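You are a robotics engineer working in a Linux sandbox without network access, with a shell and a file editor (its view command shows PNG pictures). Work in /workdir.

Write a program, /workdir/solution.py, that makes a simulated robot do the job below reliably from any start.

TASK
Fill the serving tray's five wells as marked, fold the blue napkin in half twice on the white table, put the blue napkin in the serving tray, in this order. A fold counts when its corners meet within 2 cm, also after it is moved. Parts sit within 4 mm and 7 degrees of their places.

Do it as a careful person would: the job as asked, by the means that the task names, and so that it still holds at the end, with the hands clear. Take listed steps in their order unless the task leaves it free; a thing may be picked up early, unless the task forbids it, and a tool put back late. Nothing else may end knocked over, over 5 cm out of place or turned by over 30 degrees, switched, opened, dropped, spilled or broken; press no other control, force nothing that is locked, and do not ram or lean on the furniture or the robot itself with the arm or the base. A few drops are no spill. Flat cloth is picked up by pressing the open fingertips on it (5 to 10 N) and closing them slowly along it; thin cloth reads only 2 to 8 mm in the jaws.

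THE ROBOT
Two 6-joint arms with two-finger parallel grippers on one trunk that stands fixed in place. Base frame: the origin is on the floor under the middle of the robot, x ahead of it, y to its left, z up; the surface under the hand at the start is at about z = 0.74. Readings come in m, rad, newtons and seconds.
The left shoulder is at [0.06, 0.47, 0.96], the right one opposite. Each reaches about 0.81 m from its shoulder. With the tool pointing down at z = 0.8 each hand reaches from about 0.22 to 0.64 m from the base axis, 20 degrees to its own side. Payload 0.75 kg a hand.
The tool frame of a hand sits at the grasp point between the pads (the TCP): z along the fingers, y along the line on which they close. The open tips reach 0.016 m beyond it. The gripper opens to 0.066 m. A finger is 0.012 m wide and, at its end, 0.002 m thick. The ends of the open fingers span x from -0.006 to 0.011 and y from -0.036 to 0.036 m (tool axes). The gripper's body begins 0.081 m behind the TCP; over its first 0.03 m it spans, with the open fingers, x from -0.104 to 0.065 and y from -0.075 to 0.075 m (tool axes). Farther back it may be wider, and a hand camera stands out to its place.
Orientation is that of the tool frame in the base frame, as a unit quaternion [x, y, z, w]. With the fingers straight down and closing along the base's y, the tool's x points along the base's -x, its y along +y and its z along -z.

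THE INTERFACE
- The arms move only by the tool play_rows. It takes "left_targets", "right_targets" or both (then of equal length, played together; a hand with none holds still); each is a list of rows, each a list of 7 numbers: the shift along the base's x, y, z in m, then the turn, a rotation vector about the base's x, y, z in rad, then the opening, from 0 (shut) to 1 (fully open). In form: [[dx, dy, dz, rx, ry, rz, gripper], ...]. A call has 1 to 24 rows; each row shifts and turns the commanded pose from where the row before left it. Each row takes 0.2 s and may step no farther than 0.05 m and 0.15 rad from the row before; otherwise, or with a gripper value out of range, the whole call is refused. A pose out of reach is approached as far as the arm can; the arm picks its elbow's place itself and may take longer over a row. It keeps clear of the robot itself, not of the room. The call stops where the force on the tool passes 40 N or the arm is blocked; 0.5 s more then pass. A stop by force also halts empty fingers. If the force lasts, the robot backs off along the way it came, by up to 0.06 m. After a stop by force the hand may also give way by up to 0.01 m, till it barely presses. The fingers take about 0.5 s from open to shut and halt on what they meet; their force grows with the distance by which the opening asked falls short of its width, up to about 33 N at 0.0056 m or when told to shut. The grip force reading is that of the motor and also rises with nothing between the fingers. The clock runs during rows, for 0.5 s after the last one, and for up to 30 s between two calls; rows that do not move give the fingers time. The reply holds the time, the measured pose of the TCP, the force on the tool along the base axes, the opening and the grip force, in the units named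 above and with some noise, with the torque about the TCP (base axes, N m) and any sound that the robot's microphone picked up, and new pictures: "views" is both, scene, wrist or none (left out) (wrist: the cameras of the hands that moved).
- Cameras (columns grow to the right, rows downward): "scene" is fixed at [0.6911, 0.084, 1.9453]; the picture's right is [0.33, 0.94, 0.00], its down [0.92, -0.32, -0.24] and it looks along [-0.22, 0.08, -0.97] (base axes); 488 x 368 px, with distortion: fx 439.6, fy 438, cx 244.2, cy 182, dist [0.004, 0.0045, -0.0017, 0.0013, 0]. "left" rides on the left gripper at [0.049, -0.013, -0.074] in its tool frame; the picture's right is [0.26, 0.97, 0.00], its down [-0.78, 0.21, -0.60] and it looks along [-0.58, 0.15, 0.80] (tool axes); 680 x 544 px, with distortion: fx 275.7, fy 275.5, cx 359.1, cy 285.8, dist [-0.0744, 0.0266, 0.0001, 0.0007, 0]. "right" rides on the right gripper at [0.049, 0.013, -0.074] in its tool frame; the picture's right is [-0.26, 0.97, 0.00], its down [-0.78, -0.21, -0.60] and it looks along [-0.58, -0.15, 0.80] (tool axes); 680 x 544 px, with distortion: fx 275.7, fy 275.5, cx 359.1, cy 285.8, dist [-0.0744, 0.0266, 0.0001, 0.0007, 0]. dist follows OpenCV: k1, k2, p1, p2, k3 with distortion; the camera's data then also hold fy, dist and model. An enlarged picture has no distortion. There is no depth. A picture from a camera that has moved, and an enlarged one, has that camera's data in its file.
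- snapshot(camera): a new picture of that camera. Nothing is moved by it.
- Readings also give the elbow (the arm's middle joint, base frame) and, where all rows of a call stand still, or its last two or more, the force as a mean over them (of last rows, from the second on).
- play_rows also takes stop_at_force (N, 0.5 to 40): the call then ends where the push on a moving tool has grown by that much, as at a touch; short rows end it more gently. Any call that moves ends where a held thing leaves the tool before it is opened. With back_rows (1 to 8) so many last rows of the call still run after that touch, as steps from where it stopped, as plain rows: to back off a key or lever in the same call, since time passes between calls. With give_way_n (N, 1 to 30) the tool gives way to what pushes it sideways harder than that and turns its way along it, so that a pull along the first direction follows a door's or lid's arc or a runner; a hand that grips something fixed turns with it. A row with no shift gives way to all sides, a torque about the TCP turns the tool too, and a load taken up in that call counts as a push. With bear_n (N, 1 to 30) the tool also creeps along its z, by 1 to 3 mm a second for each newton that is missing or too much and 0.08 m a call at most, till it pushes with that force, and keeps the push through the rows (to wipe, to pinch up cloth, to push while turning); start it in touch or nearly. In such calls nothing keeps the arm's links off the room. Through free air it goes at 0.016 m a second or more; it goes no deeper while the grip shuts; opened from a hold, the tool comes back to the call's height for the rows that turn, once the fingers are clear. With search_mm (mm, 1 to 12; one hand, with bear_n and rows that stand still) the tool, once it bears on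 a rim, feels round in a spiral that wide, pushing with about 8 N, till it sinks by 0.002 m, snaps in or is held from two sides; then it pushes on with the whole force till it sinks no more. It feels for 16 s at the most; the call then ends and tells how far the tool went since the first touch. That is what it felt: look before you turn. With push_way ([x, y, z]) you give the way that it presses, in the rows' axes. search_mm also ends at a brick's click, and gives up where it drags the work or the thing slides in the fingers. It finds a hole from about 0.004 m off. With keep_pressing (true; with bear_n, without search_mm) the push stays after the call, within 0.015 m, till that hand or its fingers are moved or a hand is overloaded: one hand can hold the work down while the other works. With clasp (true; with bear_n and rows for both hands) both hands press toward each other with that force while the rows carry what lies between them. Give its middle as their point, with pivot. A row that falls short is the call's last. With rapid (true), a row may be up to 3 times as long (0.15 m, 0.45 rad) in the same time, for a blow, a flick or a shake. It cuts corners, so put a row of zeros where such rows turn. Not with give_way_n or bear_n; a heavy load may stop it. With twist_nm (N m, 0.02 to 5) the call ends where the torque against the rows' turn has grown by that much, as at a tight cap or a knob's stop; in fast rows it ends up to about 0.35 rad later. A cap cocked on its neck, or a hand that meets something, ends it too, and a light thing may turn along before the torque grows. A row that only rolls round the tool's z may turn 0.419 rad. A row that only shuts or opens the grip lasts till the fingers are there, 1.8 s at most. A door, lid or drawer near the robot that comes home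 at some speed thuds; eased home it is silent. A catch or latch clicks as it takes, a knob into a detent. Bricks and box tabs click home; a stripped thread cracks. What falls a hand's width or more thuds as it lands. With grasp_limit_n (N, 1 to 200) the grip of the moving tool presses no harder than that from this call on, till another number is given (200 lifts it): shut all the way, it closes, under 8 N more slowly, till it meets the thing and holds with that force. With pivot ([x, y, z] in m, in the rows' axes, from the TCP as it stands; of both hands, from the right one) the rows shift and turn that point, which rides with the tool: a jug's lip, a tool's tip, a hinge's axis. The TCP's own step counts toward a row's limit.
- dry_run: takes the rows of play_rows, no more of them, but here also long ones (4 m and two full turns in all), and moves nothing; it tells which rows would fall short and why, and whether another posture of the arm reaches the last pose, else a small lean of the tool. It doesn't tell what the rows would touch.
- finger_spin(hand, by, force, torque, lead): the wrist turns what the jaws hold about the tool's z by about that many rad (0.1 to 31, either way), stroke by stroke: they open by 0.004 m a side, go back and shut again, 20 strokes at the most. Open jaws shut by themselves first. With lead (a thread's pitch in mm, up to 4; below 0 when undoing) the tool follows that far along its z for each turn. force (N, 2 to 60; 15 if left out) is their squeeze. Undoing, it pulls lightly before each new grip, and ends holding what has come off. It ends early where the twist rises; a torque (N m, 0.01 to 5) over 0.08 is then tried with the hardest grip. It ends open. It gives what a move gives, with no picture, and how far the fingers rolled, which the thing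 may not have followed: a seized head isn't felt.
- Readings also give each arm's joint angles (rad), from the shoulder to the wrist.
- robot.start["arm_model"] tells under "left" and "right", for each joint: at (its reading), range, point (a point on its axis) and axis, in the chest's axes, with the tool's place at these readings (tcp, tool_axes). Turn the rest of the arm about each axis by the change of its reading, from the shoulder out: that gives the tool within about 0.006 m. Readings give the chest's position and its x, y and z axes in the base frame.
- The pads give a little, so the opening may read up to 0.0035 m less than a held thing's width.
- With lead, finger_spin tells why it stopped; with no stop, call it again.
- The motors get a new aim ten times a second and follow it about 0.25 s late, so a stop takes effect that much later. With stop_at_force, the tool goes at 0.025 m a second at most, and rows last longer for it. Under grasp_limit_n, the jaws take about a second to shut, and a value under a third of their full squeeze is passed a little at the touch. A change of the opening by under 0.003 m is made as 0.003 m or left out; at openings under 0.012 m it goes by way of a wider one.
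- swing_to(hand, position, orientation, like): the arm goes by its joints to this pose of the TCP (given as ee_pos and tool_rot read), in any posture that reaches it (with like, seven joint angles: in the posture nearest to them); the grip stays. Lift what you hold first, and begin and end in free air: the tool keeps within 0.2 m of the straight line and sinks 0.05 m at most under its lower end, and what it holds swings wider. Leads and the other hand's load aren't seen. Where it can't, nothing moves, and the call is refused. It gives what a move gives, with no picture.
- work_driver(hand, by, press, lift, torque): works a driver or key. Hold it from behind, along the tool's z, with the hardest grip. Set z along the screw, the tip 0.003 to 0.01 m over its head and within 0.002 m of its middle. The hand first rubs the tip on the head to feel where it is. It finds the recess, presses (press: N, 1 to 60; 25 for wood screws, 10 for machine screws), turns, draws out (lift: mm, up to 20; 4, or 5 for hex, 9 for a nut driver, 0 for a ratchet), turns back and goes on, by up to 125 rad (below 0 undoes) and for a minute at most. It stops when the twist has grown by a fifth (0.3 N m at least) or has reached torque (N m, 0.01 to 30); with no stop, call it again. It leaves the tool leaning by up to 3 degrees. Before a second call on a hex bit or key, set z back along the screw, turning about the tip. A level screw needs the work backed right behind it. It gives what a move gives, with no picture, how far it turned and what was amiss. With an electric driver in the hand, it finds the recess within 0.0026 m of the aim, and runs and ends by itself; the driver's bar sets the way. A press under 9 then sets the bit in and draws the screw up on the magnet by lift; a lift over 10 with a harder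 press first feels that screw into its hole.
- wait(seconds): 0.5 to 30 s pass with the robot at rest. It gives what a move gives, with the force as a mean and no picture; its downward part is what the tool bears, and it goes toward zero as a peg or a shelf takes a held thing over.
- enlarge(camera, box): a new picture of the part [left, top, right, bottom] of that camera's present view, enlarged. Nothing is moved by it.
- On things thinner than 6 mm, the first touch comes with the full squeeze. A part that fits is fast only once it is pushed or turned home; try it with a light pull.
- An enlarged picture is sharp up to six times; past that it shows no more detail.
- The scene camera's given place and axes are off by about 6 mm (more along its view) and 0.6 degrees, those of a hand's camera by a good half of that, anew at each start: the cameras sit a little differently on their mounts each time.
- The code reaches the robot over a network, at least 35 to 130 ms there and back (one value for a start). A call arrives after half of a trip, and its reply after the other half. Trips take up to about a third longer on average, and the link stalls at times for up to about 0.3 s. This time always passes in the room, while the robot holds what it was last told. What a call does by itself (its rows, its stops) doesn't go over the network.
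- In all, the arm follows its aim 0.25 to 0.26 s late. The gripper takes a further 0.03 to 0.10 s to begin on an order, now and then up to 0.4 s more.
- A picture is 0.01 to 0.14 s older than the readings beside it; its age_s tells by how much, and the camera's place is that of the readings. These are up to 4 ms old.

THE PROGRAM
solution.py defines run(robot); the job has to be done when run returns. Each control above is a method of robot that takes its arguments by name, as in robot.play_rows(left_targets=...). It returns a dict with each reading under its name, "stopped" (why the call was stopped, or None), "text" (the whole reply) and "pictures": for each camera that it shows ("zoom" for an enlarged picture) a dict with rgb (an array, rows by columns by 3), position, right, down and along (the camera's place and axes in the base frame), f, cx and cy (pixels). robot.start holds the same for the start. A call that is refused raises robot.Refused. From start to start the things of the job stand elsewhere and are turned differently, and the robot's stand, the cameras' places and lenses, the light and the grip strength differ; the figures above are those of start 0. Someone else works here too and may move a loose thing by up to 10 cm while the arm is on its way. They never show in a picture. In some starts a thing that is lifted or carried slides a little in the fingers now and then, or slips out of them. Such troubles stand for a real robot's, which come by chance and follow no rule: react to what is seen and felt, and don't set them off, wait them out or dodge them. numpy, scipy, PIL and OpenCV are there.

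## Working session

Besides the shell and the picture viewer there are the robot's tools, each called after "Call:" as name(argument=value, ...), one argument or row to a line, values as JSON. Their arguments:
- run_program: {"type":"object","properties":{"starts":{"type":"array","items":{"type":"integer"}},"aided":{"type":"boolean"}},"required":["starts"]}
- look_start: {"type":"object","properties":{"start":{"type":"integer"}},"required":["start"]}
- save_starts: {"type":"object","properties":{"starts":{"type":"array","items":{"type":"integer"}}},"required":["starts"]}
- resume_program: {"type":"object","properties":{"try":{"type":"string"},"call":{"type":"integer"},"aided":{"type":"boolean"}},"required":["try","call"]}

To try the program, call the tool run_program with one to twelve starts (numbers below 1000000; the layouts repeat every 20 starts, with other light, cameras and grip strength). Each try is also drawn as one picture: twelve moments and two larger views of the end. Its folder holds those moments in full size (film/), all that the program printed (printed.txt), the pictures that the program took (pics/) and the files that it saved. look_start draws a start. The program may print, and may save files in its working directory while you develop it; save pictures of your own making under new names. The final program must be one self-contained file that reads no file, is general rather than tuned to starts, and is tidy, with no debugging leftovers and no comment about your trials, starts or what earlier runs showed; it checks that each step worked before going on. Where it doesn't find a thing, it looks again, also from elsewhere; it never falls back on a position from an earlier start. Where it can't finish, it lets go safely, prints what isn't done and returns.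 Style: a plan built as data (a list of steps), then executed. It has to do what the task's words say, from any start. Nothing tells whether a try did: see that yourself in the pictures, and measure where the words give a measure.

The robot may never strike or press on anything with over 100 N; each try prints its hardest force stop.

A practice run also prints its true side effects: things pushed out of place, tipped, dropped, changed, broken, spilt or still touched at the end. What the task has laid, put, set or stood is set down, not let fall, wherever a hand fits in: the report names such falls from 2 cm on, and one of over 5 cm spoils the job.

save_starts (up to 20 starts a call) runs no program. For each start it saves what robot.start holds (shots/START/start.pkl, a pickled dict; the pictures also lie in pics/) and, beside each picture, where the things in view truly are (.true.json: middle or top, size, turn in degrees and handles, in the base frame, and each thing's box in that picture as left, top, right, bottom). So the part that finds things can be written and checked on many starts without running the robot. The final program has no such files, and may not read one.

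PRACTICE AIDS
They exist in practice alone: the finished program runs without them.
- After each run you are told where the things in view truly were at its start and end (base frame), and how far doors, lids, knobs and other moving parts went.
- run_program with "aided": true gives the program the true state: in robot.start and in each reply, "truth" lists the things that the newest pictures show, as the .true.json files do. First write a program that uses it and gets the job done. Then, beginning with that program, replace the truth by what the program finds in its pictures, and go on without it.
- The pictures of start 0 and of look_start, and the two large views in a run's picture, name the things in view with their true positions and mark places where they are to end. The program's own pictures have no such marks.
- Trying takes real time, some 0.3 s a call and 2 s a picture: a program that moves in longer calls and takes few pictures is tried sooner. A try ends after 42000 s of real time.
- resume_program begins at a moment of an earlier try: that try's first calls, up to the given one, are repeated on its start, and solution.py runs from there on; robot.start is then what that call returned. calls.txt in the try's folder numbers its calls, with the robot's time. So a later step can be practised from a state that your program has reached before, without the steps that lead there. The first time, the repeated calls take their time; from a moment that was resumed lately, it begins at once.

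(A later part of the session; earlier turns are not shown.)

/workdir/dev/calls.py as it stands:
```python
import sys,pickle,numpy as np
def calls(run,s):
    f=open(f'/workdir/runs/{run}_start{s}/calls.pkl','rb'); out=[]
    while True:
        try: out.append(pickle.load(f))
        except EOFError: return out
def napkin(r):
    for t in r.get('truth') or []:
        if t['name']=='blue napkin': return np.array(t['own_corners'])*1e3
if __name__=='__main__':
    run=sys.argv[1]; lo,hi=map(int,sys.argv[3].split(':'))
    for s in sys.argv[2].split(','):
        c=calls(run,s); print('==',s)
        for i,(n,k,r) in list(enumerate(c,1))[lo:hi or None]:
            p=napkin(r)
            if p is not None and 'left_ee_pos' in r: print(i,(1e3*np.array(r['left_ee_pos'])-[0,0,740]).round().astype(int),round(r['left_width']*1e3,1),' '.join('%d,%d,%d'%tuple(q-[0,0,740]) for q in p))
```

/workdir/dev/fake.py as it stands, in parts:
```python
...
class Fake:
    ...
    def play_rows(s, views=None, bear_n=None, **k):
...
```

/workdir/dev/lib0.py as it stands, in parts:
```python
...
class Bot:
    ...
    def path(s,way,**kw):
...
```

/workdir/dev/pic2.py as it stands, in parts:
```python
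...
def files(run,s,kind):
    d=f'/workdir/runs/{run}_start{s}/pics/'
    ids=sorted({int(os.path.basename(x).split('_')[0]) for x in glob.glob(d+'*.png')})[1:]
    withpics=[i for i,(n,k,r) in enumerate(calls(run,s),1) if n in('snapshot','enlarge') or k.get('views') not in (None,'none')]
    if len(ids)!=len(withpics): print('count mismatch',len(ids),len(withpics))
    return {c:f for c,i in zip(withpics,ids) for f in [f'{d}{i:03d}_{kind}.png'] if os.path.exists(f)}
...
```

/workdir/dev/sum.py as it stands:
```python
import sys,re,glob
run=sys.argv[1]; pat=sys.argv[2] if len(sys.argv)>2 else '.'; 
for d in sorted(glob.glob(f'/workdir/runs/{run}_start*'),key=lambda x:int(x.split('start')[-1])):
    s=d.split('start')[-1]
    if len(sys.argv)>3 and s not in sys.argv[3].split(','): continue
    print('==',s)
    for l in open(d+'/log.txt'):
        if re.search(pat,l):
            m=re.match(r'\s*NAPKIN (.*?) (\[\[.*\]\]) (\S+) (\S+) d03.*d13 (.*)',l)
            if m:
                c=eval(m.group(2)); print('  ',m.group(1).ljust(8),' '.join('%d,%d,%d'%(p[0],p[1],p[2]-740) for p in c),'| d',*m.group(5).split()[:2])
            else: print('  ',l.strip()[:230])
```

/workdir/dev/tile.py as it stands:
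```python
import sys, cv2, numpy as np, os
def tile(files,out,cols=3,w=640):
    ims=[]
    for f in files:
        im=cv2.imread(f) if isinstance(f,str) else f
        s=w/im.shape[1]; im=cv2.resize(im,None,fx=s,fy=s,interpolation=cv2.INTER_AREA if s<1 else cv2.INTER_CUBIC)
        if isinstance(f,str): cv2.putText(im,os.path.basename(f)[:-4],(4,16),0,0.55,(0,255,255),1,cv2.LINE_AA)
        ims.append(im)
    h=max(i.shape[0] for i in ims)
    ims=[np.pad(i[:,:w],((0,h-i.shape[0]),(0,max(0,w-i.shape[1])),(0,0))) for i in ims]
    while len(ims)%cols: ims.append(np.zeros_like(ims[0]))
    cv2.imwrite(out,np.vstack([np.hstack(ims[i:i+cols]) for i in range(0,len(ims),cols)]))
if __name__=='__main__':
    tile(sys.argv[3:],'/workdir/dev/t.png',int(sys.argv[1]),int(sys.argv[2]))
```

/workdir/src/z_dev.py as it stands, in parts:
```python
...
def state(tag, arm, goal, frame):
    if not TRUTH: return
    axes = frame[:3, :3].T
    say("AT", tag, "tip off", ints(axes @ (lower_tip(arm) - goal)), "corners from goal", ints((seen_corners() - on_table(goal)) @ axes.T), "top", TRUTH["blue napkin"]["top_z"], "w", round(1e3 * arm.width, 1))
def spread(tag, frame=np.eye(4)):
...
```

View /workdir/dev/t.png

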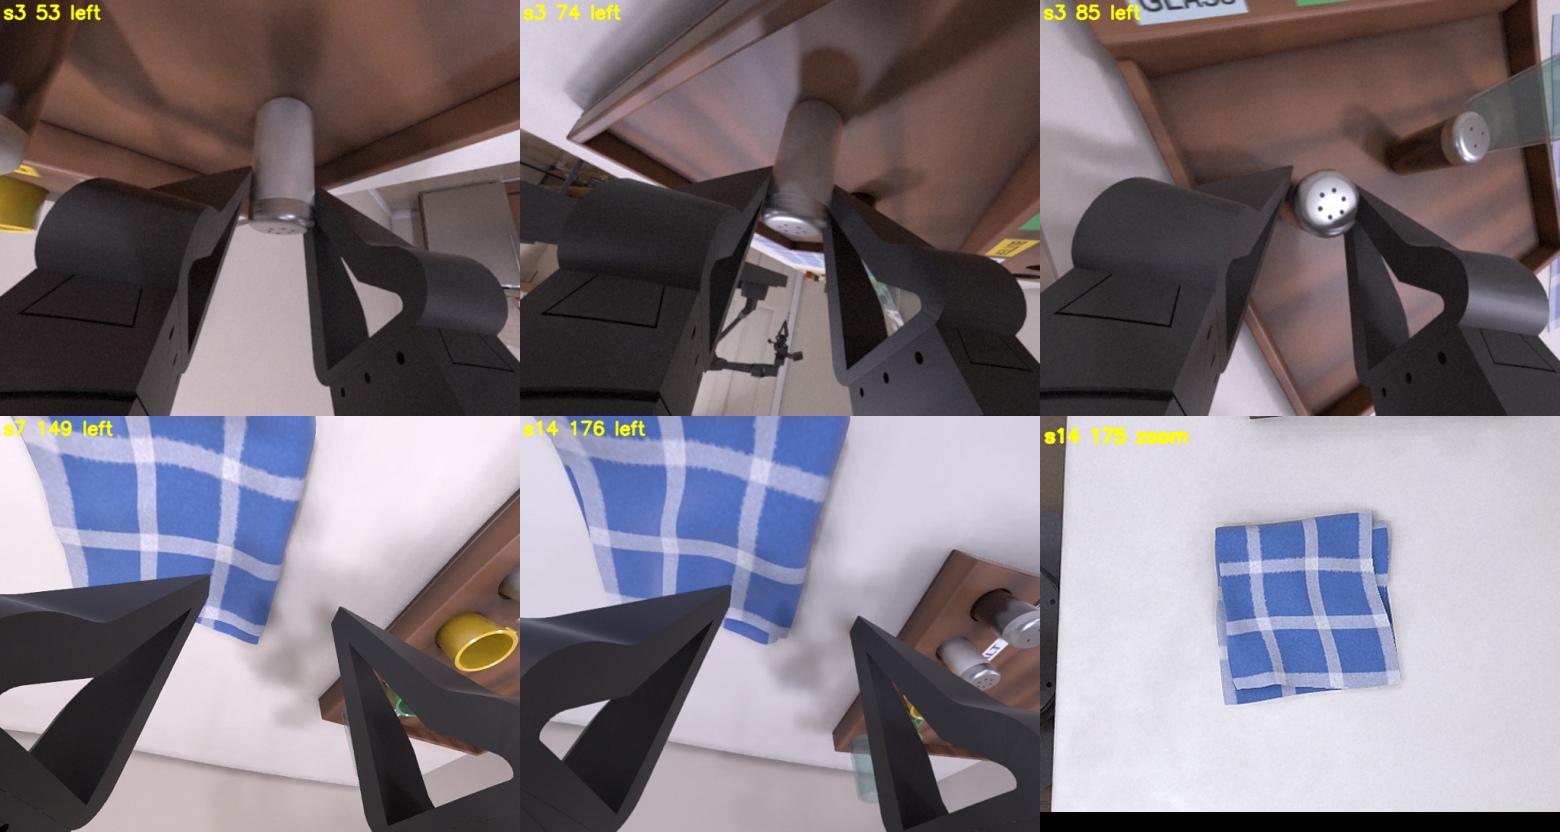

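```bash
cd /workdir && sed -n '/STEP fold the napkin in half [0-9]/,/STEP take the/p' runs/033_start6/log.txt | grep -vE "bearings" | sed 's/corners from goal//; s/\], \[/][/g; s/, /,/g; s/d03.*d13//' | cut -c1-170; python3 - <<'E'
import sys; sys.path.insert(0,'dev')
from pic2 import *
print([c for c in files('033',6,'zoom') if 82<c<126])
E
python3 dev/pic2.py 3 520 033:6:zoom:83,90,98,106,113,125
```

```text
STEP fold the napkin in half 82
[83] t=155.5 (197) | l [ 240.8  558.5 1002.1] e[ 1.1 -1.1  2.8] F[5. 0. 2.] w63.6 | r [ 239.6 -500.   999.9] e[-0.4  0.  -0.1] F[4. 0. 2.] w66.0 
    draw clear 0.04
[86] t=159.8 (202) | r [468.6 -87.7 852.1] e[-1.4  0.7  1.1] F[-11. -12.  -1.] w63.1 
[87] t=161.4 (203) | r [466.3 -91.6 763.6] e[-0.8 -0.5 -1.1] F[-2. -2.  2.] w63.1 
[88] t=164.4 (211) | r [469.2 -88.9 758. ] e[ 1.9  2.4 -6.7] F[-1. -1.  7.] w60.4 
    pressed right [-0.8 -0.5  2. ] [-0.1 -0.1  0.1]
[89] t=166.6 (218) | r [ 464.5 -126.1  758.8] e[-5.6 11.   0.8] F[ 6. 10.  8.] w62.6 
[90] t=168.0 (220) | r [ 465.1 -132.7  851.7] e[ 1.8 -5.6 -0.7] F[ 0.  0. -5.] w62.6 
[91] t=172.4 (223) | l [ 123.3  701.9 1000.9] e[3.1 2.3 1.6] F[ 0. -5. -2.] w63.6 | r [ 125.9 -667.8  998.1] e[ 6.1 -8.4 -0.4] F[-2.  4. -3.] w62.6 
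    draw clear 0.03
[94] t=177.2 (227) | r [ 476.  -134.2  851.3] e[ 2.7 -7.   1.7] F[-10.  -9.   0.] w62.6 
[95] t=178.6 (228) | r [ 474.  -135.5  767.2] e[ 3.1 -6.3  2.4] F[1. 2. 3.] w62.6 
[96] t=180.9 (233) | r [ 470.1 -129.   758.5] e[-0.8  0.3 -6.3] F[-5. -4.  6.] w62.4 
    pressed right [-3.9 -2.6  2.6] [-0.7  0.5 -0.1]
[97] t=183.5 (239) | r [ 467.  -154.2  758.8] e[-3.8 13.   0.2] F[3. 6. 9.] w62.4 
[98] t=185.0 (241) | r [ 467.6 -160.4  853.7] e[ 1.5 -5.3  1.3] F[-2. -1. -4.] w62.6 
[99] t=188.8 (243) | l [ 239.1  558.9 1001.1] e[-0.5 -0.7  1.9] F[-5. -0. -3.] w63.6 | r [ 244.  -507.   998.9] e[ 4.5 -7.1  0.2] F[5. 1. 2.] w62.6 
    draw clear 0.0
    truth map residual [ 1.1  0.9  0.2  0.1  0.8 -1.3 -2.1  0.4]
[102] t=193.2 (248) | l [437.4 143.8 852.9] e[-0.4  0.   2.5] F[-7.  7.  1.] w48.6 | r [ 477.7 -178.1  850.2] e[  5.3 -10.1   0.5] F[-8. -7.  2.] w47.4 
[103] t=194.6 (249) | l [433.9 145.6 768. ] e[-1.4 -0.   2.5] F[ 1. -1.  3.] w48.6 | r [ 472.5 -173.2  767.2] e[ 2.7 -3.3  2.3] F[2. 0. 2.] w47.4 
[104] t=197.0 (255) | l [435.7 146.8 758.4] e[ 0.7  1.3 -7. ] F[-6.  4.  7.] w45.6 | r [ 470.2 -169.7  758.5] e[ 0.3  0.3 -6.4] F[-3. -3.  7.] w47.4 
    pressed left [-2.8  3.3  2.4] [ 0.4  1.1 -0.1]
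    pressed right [-3.  -2.4  2.5] [-0.7  0.5 -0.2]
[105] t=200.3 (268) | l [438.  147.7 757.7] e[ 2.3  0.9 -0.7] F[-5.  4.  7.] w0.0 | r [ 469.9 -169.   758.4] e[-0.3  0.7 -0.1] F[-7. -6.  8.] w2.4 
    closed left [-0.4  4.2  1.8] WIDTH 0.0
    closed right [-3.4 -1.7  2.4] WIDTH 2.4
    NAPKIN closed [[248,149,741][312,-209,741][629,-173,741][594,189,741]] 0.756 0.96  348 319 364 364 499 488
[106] t=201.7 (272) | l [441.  145.1 851.8] e[ 2.7 -2.2 -0.1] F[ 1. -1. -4.] w0.0 
[107] t=204.5 (280) | r [ 469.2 -168.   758.7] e[-0.7  1.   0.3] F[-1.  0.  6.] w46.7 
[108] t=205.9 (282) | r [ 470.4 -165.8  854.3] e[1.2 2.3 1.8] F[ 0.  0. -6.] w46.9 
[109] t=210.3 (284) | l [ 118.6  695.  1000.7] e[-1.5 -4.3  1.6] F[-1. -6. -3.] w0.0 | r [ 120.  -658.3 1000.5] e[0.  1.1 1.9] F[-0.  5. -4.] w46.9 
    truth map residual [ 1.4  1.4  0.5 -0.1  0.8 -1.8 -2.7  0.4]
[112] t=215.1 (290) | l [426.2 138.9 853.4] e[ 2.3 -0.4  3.2] F[-8.  8.  1.] w47.4 | r [ 473.  -168.5  854.3] e[ 1.8 -0.   4.5] F[-9. -7.  1.] w46.9 
[113] t=216.5 (291) | l [421.4 139.3 765.2] e[-0.2 -1.9 -0.2] F[-4.  3.  2.] w47.4 | r [ 469.9 -171.   769.3] e[ 1.2 -0.6  4.3] F[2. 1. 3.] w46.9 
[114] t=218.9 (298) | l [421.3 139.1 758.2] e[-0.2 -2.  -7.2] F[-3.  3.  7.] w47.3 | r [ 468.1 -170.4  758.9] e[-0.6 -0.  -6.1] F[-6. -5.  7.] w46.9 
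    pressed left [-3.4 -0.1  2.2] [ 0.2  0.5 -0.1]
    pressed right [-3.9 -2.7  2.9] [-0.4  0.6 -0.1]
[115] t=222.2 (311) | l [421.4 138.6 758. ] e[ 0.  -0.5 -0.2] F[-1.  0.  8.] w1.9 | r [ 468.5 -169.6  758.8] e[ 0.4  0.8 -0.1] F[-3. -3.  8.] w2.4 
    closed left [-3.3 -0.5  2.1] WIDTH 1.9
    closed right [-3.6 -1.9  2.8] WIDTH 2.4
    NAPKIN closed [[271,164,741][305,-198,741][625,-173,741][591,188,741]] 0.759 0.92  321 321 364 363 489 480
    left_y 0.045
[116] t=223.4 (316) | l [422.8 137.4 796.3] e[ 2.1 -1.2 -1.1] F[ 0.  1. -5.] w1.9 | r [ 470.4 -168.1  800.8] e[2.7 2.2 3.1] F[ 5.  4. -5.] w2.4 
[117] t=227.7 (337) | l [572.1  37.9 937.3] e[ 0.2 -2.   2.1] F[-6.  5.  1.] w1.9 | r [ 575.7 -272.1  937.6] e[-1.8  3.5  1.6] F[-13.  -5.  -2.] w2.4 
    NAPKIN hanging [[565,80,779][571,-277,752][565,-301,757][582,59,752]] 0.934 0.12  38 25 358 360 382 336
[118] t=230.7 (350) | l [562.6  34.9 924.8] e[ 1.1 -1.4 -3.5] F[11. -6. -4.] w1.9 
[119] t=231.9 (355) | l [557.8  29.1 923.4] e[-0.9 -1.  -4.5] F[ 9. -6. -6.] w1.9 
[120] t=235.9 (376) | l [354.3  44.9 758.1] e[ 0.3  1.8 -2.6] F[ 4. -7. -6.] w1.9 | r [ 359.9 -273.9  764.4] e[-0.   1.9  0.2] F[ 7.  3. -4.] w2.4 
    NAPKIN laid [[506,87,741][523,-273,741][522,-295,741][521,67,741]] 0.761 0.54  25 22 360 362 382 340
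[121] t=236.9 (379) | r [ 358.7 -273.7  766.9] e[-0.9  0.8 -0.3] F[ 4.  2. -5.] w20.4 
[122] t=238.7 (384) | r [ 343.2 -273.7  855.1] e[-0.1  2.4 -0.1] F[-1.  0. -5.] w20.4 
[123] t=242.5 (394) | r [ 239.3 -495.2 1002.2] e[0.9 4.5 3.7] F[-0.  0. -5.] w20.4 
SPREAD fold1 387 [[-26,376,1][0,11,1][0,-11,1][-10,356,1]] at [526,-286] top 0.756 0.55
    sides [-7,172,-15,173]
STEP take the folded napkin's open corner 125
[85, 93, 101, 111, 125]
```

View /workdir/dev/t.png

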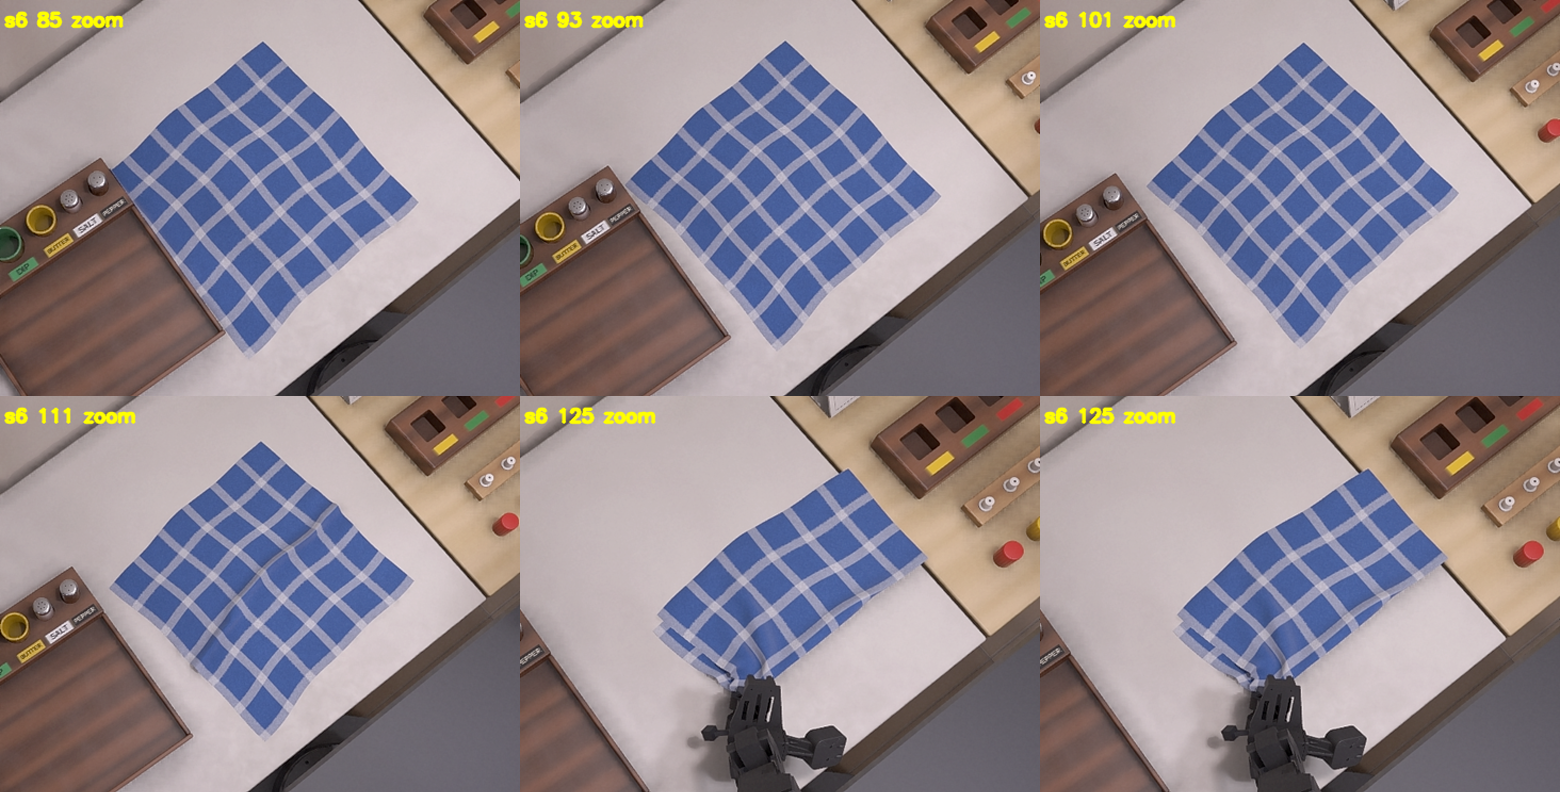

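```bash
cd /workdir && cat > dev/t39.py <<'E'
import sys,re,glob,numpy as np
np.set_printoptions(precision=1,suppress=True,linewidth=200)
def vec(s): return np.array([float(x) for x in s.replace('[',' ').replace(']',' ').split()])
rows={}
for run in sys.argv[1].split(','):
  for d in sorted(glob.glob(f'/workdir/runs/{run}_start*'),key=lambda x:int(x.split('start')[-1])):
    s=d.split('start')[-1]; last={}; stage='fold1'
    for l in open(d+'/log.txt'):
        if 'SPREAD fold1' in l: stage='nip'
        if 'left off' in l: stage='carry'
        m=re.match(r'\s*pressed (\w+) (\[.*?\]) (\[.*?\])',l)
        if m: last[m.group(1)]=(vec(m.group(2)),vec(m.group(3)))
        m=re.match(r'\s*closed (\w+) (\[.*?\]) WIDTH (\S+)',l)
        if m: rows.setdefault((stage,m.group(1)),[]).append((run,s,*last[m.group(1)],vec(m.group(2)),float(m.group(3))))
for k,v in rows.items():
    P=np.array([r[2] for r in v]); T=np.array([r[3] for r in v]); C=np.array([r[4] for r in v]); W=np.array([r[5] for r in v])
    print(k,len(v),'pos',P.mean(0),P.std(0),'tilt',T.mean(0).round(2).tolist(),T.std(0).round(2).tolist(),'closed',C.mean(0),C.std(0))
    for r in v:
        if r[5]<1.2 or r[5]>5: print('    ',*r)
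E
python3 dev/t39.py 030,031,032,033
```

```text
('fold1', 'left') 37 pos [-0.6  0.5  1.9] [1.5 1.5 1.3] tilt [0.02, 0.36, 0.11] [0.43, 0.41, 0.28] closed [ 0.2 -0.2  1.8] [1.4 2.2 1.3]
     031 3 [-1.3  0.8  0.5] [-0.9  1.1  0.5] [0.3 2.1 0.3] 0.0
     031 5 [ 0.3 -1.2  1.5] [-0.6  0.6  0.4] [ 1.7 -2.7  1.4] 8.7
     031 8 [ 1.8 -1.9  0.6] [-0.5  0.3 -0.2] [ 1.6 -1.2  0.5] 8.9
     032 2 [-0.4  1.1  1.7] [ 0.2 -0.1 -0.2] [-2.   0.8  1.8] 8.8
     032 5 [0.3 0.3 1.4] [0.3 0.1 0.2] [ 1.  -2.6  1.2] 9.1
     032 8 [ 1.5 -2.7  0.5] [-0.5 -0.3 -0.1] [-0.2 -3.5  0.5] 8.9
     033 6 [-2.8  3.3  2.4] [ 0.4  1.1 -0.1] [-0.4  4.2  1.8] 0.0
('fold1', 'right') 37 pos [-1.4 -0.8  1.7] [1.8 1.5 1.3] tilt [-0.2, 0.77, 0.01] [0.3, 0.6, 0.29] closed [ 0.1 -0.3  1.4] [2.1 1.8 1.4]
     031 2 [-3.9 -2.4  2.4] [-0.2  2.3 -0.1] [-2.  -1.6  1.6] 0.0
     031 3 [0.  1.4 0.4] [ 0.5  1.5 -0.2] [ 2.2  2.  -0.1] 0.0
     031 5 [-1.8 -2.7  1.3] [ 0.1  1.3 -0.3] [-1.3 -4.2  1. ] 0.0
     031 7 [-1.4  0.1  2.3] [ 0.2  1.5 -0.4] [-0.4 -0.1  1.6] 0.8
     031 8 [-2.4 -1.5  1.3] [-0.2  1.9 -0. ] [-2.  -0.8  0.5] 0.0
     031 9 [-1.1 -0.6  0.5] [ 0.   1.2 -0.3] [-1.1 -2.3  0.2] 0.0
     031 10 [0.8 1.  3. ] [0.1 1.3 0.3] [3.3 1.5 2.4] 0.0
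     031 11 [-3.3 -2.5 -1.6] [-0.3  1.8  0.6] [-0.4 -2.2 -2.3] 0.0
     031 12 [-2.1 -0.3  1. ] [ 0.1  1.7 -0.1] [-1.8 -0.1  0.3] 0.0
     031 15 [-3.6  1.3  1.5] [ 0.5  1.4 -0.1] [-2.1  1.3  1. ] 0.0
     031 19 [1.3 1.  1.4] [0.1 0.9 0.1] [4.  1.2 0.9] 0.0
     032 9 [-5.  -2.7  0.6] [-0.7  1.2 -0.3] [-1.6 -3.5  0.3] 8.7
     033 4 [-2.6 -4.2  1.8] [-0.7  0.6 -0.3] [-1.1 -2.7  1.6] 8.4
('nip', 'right') 19 pos [ 2.6 -0.   4. ] [1.7 1.2 1. ] tilt [-0.46, -0.02, -0.01] [0.17, 0.18, 0.34] closed [-1.2 12.6  4. ] [1.  1.1 1. ]
     032 11 [0.  1.9 1.4] [-0.3  0.   0.7] [-2.  12.2  1.4] 0.0
     032 15 [1.3 0.1 4. ] [-0.2  0.1 -0.1] [-2.6 11.9  3.8] 0.0
     033 0 [ 2.1 -0.4  3.3] [-0.7 -0.  -0.1] [-1.9 12.8  3.4] 0.0
     033 3 [2.5 0.  5.1] [-0.2  0.3 -0.1] [-1.6 13.2  5. ] 0.0
     033 17 [-0.3  0.1  4.2] [-0.6 -0.1  0. ] [-3.  13.1  4.4] 0.0
     033 19 [1.8 2.3 4.7] [-0.2 -0.1  0.4] [ 0.4 14.4  5. ] 0.0
('carry', 'left') 13 pos [-1.6  1.9  4.9] [1.3 0.7 1. ] tilt [0.47, 0.43, -0.04] [0.27, 0.31, 0.17] closed [2.2 8.1 4.8] [2.3 3.1 0.9]
     032 19 [-2.8  3.5  5.9] [ 1.   0.9 -0.2] [-1.9  1.   5.3] 8.2
     033 0 [0.2 1.3 4.2] [ 0.3 -0.1 -0.3] [4.9 9.9 4.4] 8.7
     033 10 [-2.1  2.9  6.9] [0.9 0.6 0.1] [2.2 8.7 6.6] 5.4
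     033 17 [-1.5  0.8  3.4] [0.2 0.3 0. ] [1.3 4.6 3.5] 8.8
     033 19 [-2.   1.9  4.9] [ 0.5  0.5 -0. ] [2.7 9.3 4.9] 10.5
```

```bash
cd /workdir && python3 dev/t39.py 032,033 | grep -v "^    "; for r in 032 033; do python3 dev/sum.py $r 'SPREAD fold1|  sides' | sed 's/\], \[/][/g; s/, /,/g' | awk '/==/{printf "\n%s",$2} /SPREAD/{printf " %s",$4} /sides/{printf " %s",$2}'; done
```

```text
('fold1', 'left') 25 pos [-0.7  0.7  2.2] [1.5 1.5 1.3] tilt [0.23, 0.23, 0.03] [0.29, 0.35, 0.2] closed [-0.  -0.   2.1] [1.3 2.3 1.3]
('fold1', 'right') 25 pos [-1.3 -0.9  1.9] [1.9 1.4 1.4] tilt [-0.34, 0.41, 0.02] [0.2, 0.28, 0.29] closed [ 0.1 -0.3  1.7] [2.1 1.8 1.4]
('nip', 'right') 19 pos [ 2.6 -0.   4. ] [1.7 1.2 1. ] tilt [-0.46, -0.02, -0.01] [0.17, 0.18, 0.34] closed [-1.2 12.6  4. ] [1.  1.1 1. ]
('carry', 'left') 13 pos [-1.6  1.9  4.9] [1.3 0.7 1. ] tilt [0.47, 0.43, -0.04] [0.27, 0.31, 0.17] closed [2.2 8.1 4.8] [2.3 3.1 0.9]

1 [[2,369,1][-1,3,1][1,-3,2][-7,365,2]]
2 [[-4,371,1][0,6,1][0,-6,1][-14,361,2]]
3 [[3,365,1][0,2,1][0,-2,2][-11,362,2]]
5 [[-19,371,1][-1,8,1][1,-8,1][-13,357,2]]
7 [[6,368,1][0,3,1][0,-3,2][-6,363,2]]
8 [[-10,370,1][1,6,1][-1,-6,1][-12,359,2]]
9 [[12,366,1][-6,1,1][6,-1,1][-6,363,2]]
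10 [[-30,375,1][-2,10,1][2,-10,1][-7,359,1]]
11 [[4,364,1][1,2,1][-1,-2,2][-8,359,2]]
12 [[-24,373,1][0,9,1][0,-9,1][-7,357,1]]
15 [[0,369,1][0,3,1][0,-3,1][-10,362,2]]
19 [[2,368,1][1,3,1][-1,-3,1][-11,361,2]]
0 [[4,368,1][1,2,1][-1,-2,1][-13,364,2]] [-3,179,0,179]
1 [[2,368,1][-1,3,1][1,-3,2][-9,365,2]] [0,180,3,179]
3 [[1,369,1][0,2,1][0,-2,1][-12,363,2]] [-1,181,0,180]
4 [[11,369,1][-11,3,1][11,-3,1][-1,363,2]] [0,179,0,177]
6 [[-26,376,1][0,11,1][0,-11,1][-10,356,1]] [-7,172,-15,173]
7 [[8,368,1][-1,2,1][1,-2,2][-6,365,2]] [-3,180,1,181]
9 [[6,366,1][0,1,1][0,-1,2][-11,365,2]] [7,180,4,179]
10 [[5,368,1][1,2,1][-1,-2,1][-10,364,2]] [1,182,2,180]
14 [[0,370,1][1,3,1][-1,-3,1][-11,363,2]] [0,181,2,179]
17 [[-1,367,1][1,2,1][-1,-2,1][-21,362,2]] [-1,180,-1,176]
18 [[4,366,1][1,2,1][-1,-2,1][-10,361,2]] [0,180,1,180]
19 [[1,368,1][0,3,1][0,-3,1][-8,361,2]] [-2,179,1,180]
```

```bash
cd /workdir && for s in 0 3 17 19 1 18; do grep -B1 -E "pressed right" runs/033_start$s/log.txt | grep "^\[" | sed 's/^\[\([0-9]*\)\].*/\1/' | tr '\n' ' '; echo " <- $s"; done; grep -A12 "STEP fold the napkin in half again" runs/033_start3/log.txt | cut -c1-150
```

```text
181 206 217 225  <- 0
175 186 194  <- 3
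79 104 115 123  <- 17
97 105  <- 19
243 254  <- 1
92 103  <- 18
STEP fold the napkin in half again 180
[181] t=365.0 (543) | r [ 241.8 -499.2 1000.8] e[1.7 0.3 0.9] F[4. 1. 2.] w60.0 stops so far: 2, the hardest at 40 N 
AT seen tip off [-47, -30, 10] corners from goal [[2, 0, 20], [2, -363, 1], [1, -367, 1], [-9, -5, 20]] top 0.768 w 1.8
[184] t=369.2 (561) | r [312.6  11.8 839.1] e[ 2.9 -0.9 -0.2] F[-2. -8.  3.] w54.1 stops so far: 2, the hardest at 40 N 
    bearings right 125 0.89 1.7 [ -0.2  -1.2  -0.7 -11.4   3.3   3. ] [0. 0. 0.]
[185] t=370.5 (565) | r [341.2  28.6 774.9] e[ 3.4 -0.4  0.5] F[-3. -7.  4.] w54.1 stops so far: 2, the hardest at 40 N 
[186] t=373.2 (575) | r [341.3  31.1 763.2] e[  3.6   2.1 -11.1] F[-3. -7.  6.] w54.1 stops so far: 2, the hardest at 40 N 
    pressed right [2.5 0.  5.1] [-0.2  0.3 -0.1]
[187] t=376.6 (587) | r [351.5  21.1 763. ] e[-3.7 13.4  0.3] F[2. 7. 6.] w0.0 stops so far: 2, the hardest at 40 N 
    closed right [-1.6 13.2  5. ] WIDTH 0.0
    NAPKIN closed [[527, 65, 757], [513, -284, 741], [512, -287, 741], [518, 55, 761]] 0.768 0.49 d03 d12 d01 d23 d02 d13 14 3 350 343 353 340
[188] t=378.0 (592) | r [326.7  -6.1 835.8] e[ 4.4 -8.2 -7.9] F[ 4.  7. -4.] w0.0 stops so far: 2, the hardest at 40 N 
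[189] t=381.6 (603) | r [ 243.1 -507.5  996.7] e[ 3.1 -7.6 -3.2] F[-5.  3. -3.] w0.0 stops so far: 2, the hardest at 40 N 
```

```bash
cd /workdir && python3 dev/pic2.py 4 400 033:3:right:186,187,194,195 033:19:right:97,98,105,106 033:1:right:254,255 033:18:right:103,104 033:3:zoom:183,191 033:18:zoom:100 033:19:zoom:102
```

```text
(no output)
```

View /workdir/dev/t.png

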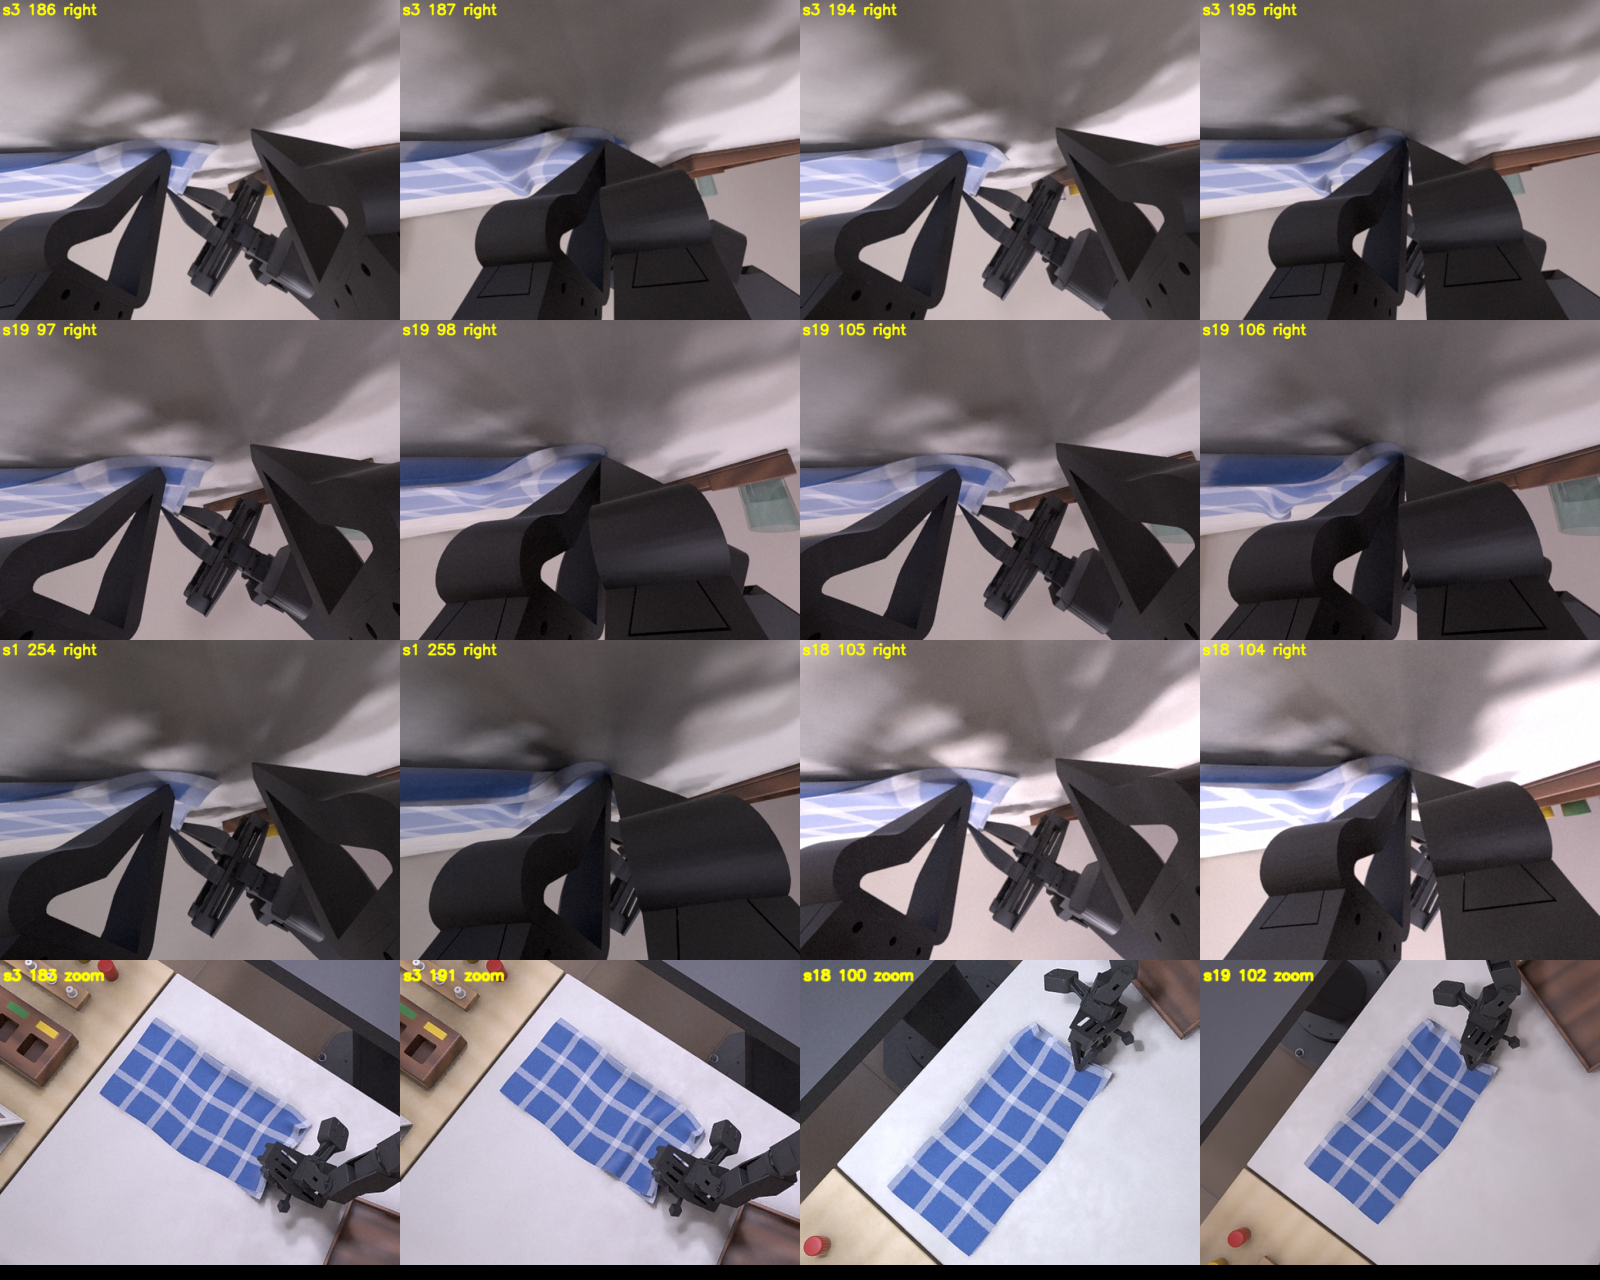

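```bash
cd /workdir && cp solution.py dev/sol_033.py && cp -r src dev/src_033 && cat > solution.py <<'E'
def show(r):
    print([l for l in r["text"].split("\n") if not l.startswith(("left_j","right_","chest","left_el","left_wr","left j"))])
    for t in r.get("truth") or []:
        if ("shaker" in t["name"] or "pot" in t["name"] or "glass" in t["name"] or "tray" in t["name"]) and "centre" in t and t["centre"][2] < 0.83: print("  ", t["name"], t["centre"], t["tilt"], t["foot_top_z"], t["yaw"])
def run(robot):
    show(robot.start)
    show(robot.play_rows(left_targets=[[0,0,0,0,0,0,0]]*3, bear_n=6, search_mm=4, push_way=[0,0,-1], views="wrist"))
E
```

```text
(no output)
```

Call:
resume_program(
  try="033_start10",
  call=14,
  aided=true,
)

```text
start 10: the program ran to its end; ended at 38 s after 1 calls; force stops 0; side effects: tt butter is still touched; picture: runs/034_start10/film.png
truly, at the start (base frame, m): serving tray middle [0.608, 0.373, 0.756], turned -12.0 degrees; juice glass middle [0.69, 0.347, 0.786], turned -12.0 degrees; green dip pot middle [0.627, 0.263, 0.769], turned -12.0 degrees; yellow butter pot middle [0.529, 0.283, 0.767], turned -12.0 degrees; white salt shaker middle [0.513, 0.383, 0.773], turned -12.0 degrees; black pepper shaker middle [0.597, 0.366, 0.773], turned -12.0 degrees; blue napkin middle [0.506, -0.069, 0.74], its own corners [[0.336, 0.132, 0.741], [0.309, -0.229, 0.741], [0.667, -0.263, 0.741], [0.695, 0.099, 0.741]], 100% lying open; white table top [0.57, 0.13, 0.74], turned -90.0 degrees; serving tray top [0.6, 0.333, 0.746], turned -12.0 degrees
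truly, at the end (base frame, m): serving tray middle [0.609, 0.374, 0.756], turned -12.0 degrees; juice glass middle [0.69, 0.347, 0.786], turned -12.0 degrees; green dip pot middle [0.627, 0.263, 0.769], turned -12.0 degrees; yellow butter pot middle [0.654, 0.494, 0.779], turned 83.0 degrees; white salt shaker middle [0.514, 0.383, 0.773], turned -12.0 degrees; black pepper shaker middle [0.597, 0.366, 0.773], turned -12.0 degrees; blue napkin middle [0.506, -0.069, 0.74], its own corners [[0.336, 0.132, 0.741], [0.309, -0.229, 0.741], [0.667, -0.263, 0.741], [0.695, 0.099, 0.741]], 100% lying open; white table top [0.57, 0.13, 0.74], turned -90.0 degrees; serving tray top [0.6, 0.333, 0.746], turned -12.0 degrees; yellow screw cap middle [0.33, -0.493, 0.757], turned 0.0 degrees; blue screw cap middle [0.33, -0.558, 0.757], turned 0.0 degrees; red screw cap middle [0.33, -0.428, 0.757], turned 0.0 degrees; green screw cap middle [0.33, -0.623, 0.757], turned 0.0 degrees; white dripper middle [0.405, -0.501, 0.76], turned 0.0 degrees; white dripper middle [0.405, -0.549, 0.76], turned 0.0 degrees; dripper stand middle [0.405, -0.525, 0.748], turned -90.0 degrees
['t: 31.6', 'left_ee_pos: [0.6551, 0.4978, 0.8038]', 'left_tool_rot: [0.975, -0.203, 0.071, 0.051]', 'left_contact_force: [-17.5, -1.7, 11.7]', 'left_width: 0.0398', 'left_grasp_force: 27.2']
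   serving tray [0.608, 0.373, 0.756] 0 [0.74, 0.772] -12.0
   juice glass [0.69, 0.347, 0.786] 0 [0.746, 0.826] -12.0
   green dip pot [0.627, 0.263, 0.769] 0 [0.746, 0.792] -12.0
   yellow butter pot [0.655, 0.495, 0.788] 1 [0.767, 0.81] 83.0
   white salt shaker [0.513, 0.383, 0.773] 0 [0.746, 0.801] -12.0
   black pepper shaker [0.597, 0.366, 0.773] 0 [0.746, 0.801] -12.0
['t: 38.4', 'left_ee_pos: [0.6537, 0.4965, 0.7945]', 'left_tool_rot: [0.976, -0.199, 0.071, 0.052]', 'left_contact_force: [-5.7, -0.7, 1.1]', 'left_mean force: [-2.14, 0.08, 7.73]', 'left_width: 0.0394', 'left_grasp_force: 26.5', 'the left tool went since the first touch: [-0.0013, -0.0012, -0.0093]', 'stopped in row 3 (left hand): it sank and bears again, or is held from two sides; the commanded pose is now the measured one']
   serving tray [0.609, 0.374, 0.756] 0 [0.74, 0.772] -12.0
   juice glass [0.69, 0.347, 0.786] 0 [0.746, 0.826] -12.0
   green dip pot [0.627, 0.263, 0.769] 0 [0.746, 0.792] -12.0
   yellow butter pot [0.654, 0.494, 0.779] 1 [0.758, 0.801] 83.0
   white salt shaker [0.514, 0.383, 0.773] 0 [0.746, 0.801] -12.0
   black pepper shaker [0.597, 0.366, 0.773] 0 [0.746, 0.801] -12.0
```

Call:
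resume_program(
  try="033_start1",
  call=99,
  aided=true,
)

```text
start 1: the program ran to its end; ended at 194 s after 1 calls; force stops 0; side effects: tt pepper is still touched; picture: runs/035_start1/film.png
truly, at the start (base frame, m): serving tray middle [0.503, 0.396, 0.756], turned -98.0 degrees; juice glass middle [0.481, 0.313, 0.786], turned -98.0 degrees; green dip pot middle [0.393, 0.371, 0.769], turned -98.0 degrees; yellow butter pot middle [0.407, 0.47, 0.767], turned -98.0 degrees; white salt shaker middle [0.506, 0.492, 0.773], turned -98.0 degrees; black pepper shaker middle [0.494, 0.407, 0.773], turned -98.0 degrees; blue napkin middle [0.485, -0.081, 0.74], its own corners [[0.329, 0.131, 0.741], [0.28, -0.227, 0.741], [0.633, -0.286, 0.741], [0.685, 0.074, 0.741]], 100% lying open; white table top [0.52, 0.13, 0.74], turned -90.0 degrees; serving tray top [0.462, 0.402, 0.746], turned -98.0 degrees
truly, at the end (base frame, m): serving tray middle [0.502, 0.396, 0.756], turned -98.0 degrees; juice glass middle [0.48, 0.313, 0.786], turned -98.0 degrees; green dip pot middle [0.634, 0.421, 0.781], turned -124.0 degrees; yellow butter pot middle [0.627, 0.358, 0.779], turned -114.0 degrees; white salt shaker middle [0.62, 0.305, 0.785], turned -108.0 degrees; black pepper shaker middle [0.61, 0.257, 0.786], turned -119.0 degrees; blue napkin middle [0.485, -0.081, 0.74], its own corners [[0.329, 0.131, 0.741], [0.28, -0.227, 0.741], [0.633, -0.286, 0.741], [0.685, 0.074, 0.741]], 100% lying open; white table top [0.52, 0.13, 0.74], turned -90.0 degrees; yellow screw cap middle [0.28, -0.493, 0.757], turned 0.0 degrees; blue screw cap middle [0.28, -0.558, 0.757], turned 0.0 degrees; red screw cap middle [0.28, -0.428,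 0.757], turned 0.0 degrees; white dripper middle [0.355, -0.501, 0.76], turned 0.0 degrees; white dripper middle [0.355, -0.453, 0.76], turned 0.0 degrees; white dripper middle [0.355, -0.549, 0.76], turned 0.0 degrees; green screw cap middle [0.28, -0.623, 0.757], turned 0.0 degrees; dripper stand middle [0.355, -0.525, 0.748], turned -90.0 degrees
['t: 184.5', 'left_ee_pos: [0.6168, 0.2537, 0.8106]', 'left_tool_rot: [0.947, 0.29, 0.123, -0.061]', 'left_contact_force: [-15.5, 6.4, 12.0]', 'left_width: 0.0256', 'left_grasp_force: 32.9']
   serving tray [0.503, 0.396, 0.756] 0 [0.74, 0.772] -98.0
   juice glass [0.482, 0.313, 0.786] 0 [0.746, 0.826] -98.0
   green dip pot [0.635, 0.421, 0.781] 0 [0.758, 0.804] -124.0
   yellow butter pot [0.628, 0.358, 0.779] 0 [0.758, 0.8] -113.0
   white salt shaker [0.621, 0.306, 0.785] 0 [0.758, 0.813] -108.0
   black pepper shaker [0.618, 0.256, 0.799] 0 [0.772, 0.827] -120.0
['t: 194.4', 'left_ee_pos: [0.6086, 0.2544, 0.7972]', 'left_tool_rot: [0.946, 0.293, 0.12, -0.069]', 'left_contact_force: [-9.8, 4.5, -0.6]', 'left_mean force: [-1.06, 0.46, 7.9]', 'left_width: 0.0256', 'left_grasp_force: 32.4', 'the left tool went since the first touch: [-0.0081, 0.001, -0.0138]', 'stopped in row 3 (left hand): it sank and bears again, or is held from two sides; the commanded pose is now the measured one']
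   serving tray [0.502, 0.396, 0.756] 0 [0.74, 0.772] -98.0
   juice glass [0.48, 0.313, 0.786] 0 [0.746, 0.826] -98.0
   green dip pot [0.634, 0.421, 0.781] 0 [0.758, 0.804] -124.0
   yellow butter pot [0.627, 0.358, 0.779] 0 [0.758, 0.8] -114.0
   white salt shaker [0.62, 0.305, 0.785] 0 [0.758, 0.813] -108.0
   black pepper shaker [0.61, 0.257, 0.786] 1 [0.758, 0.814] -119.0
```

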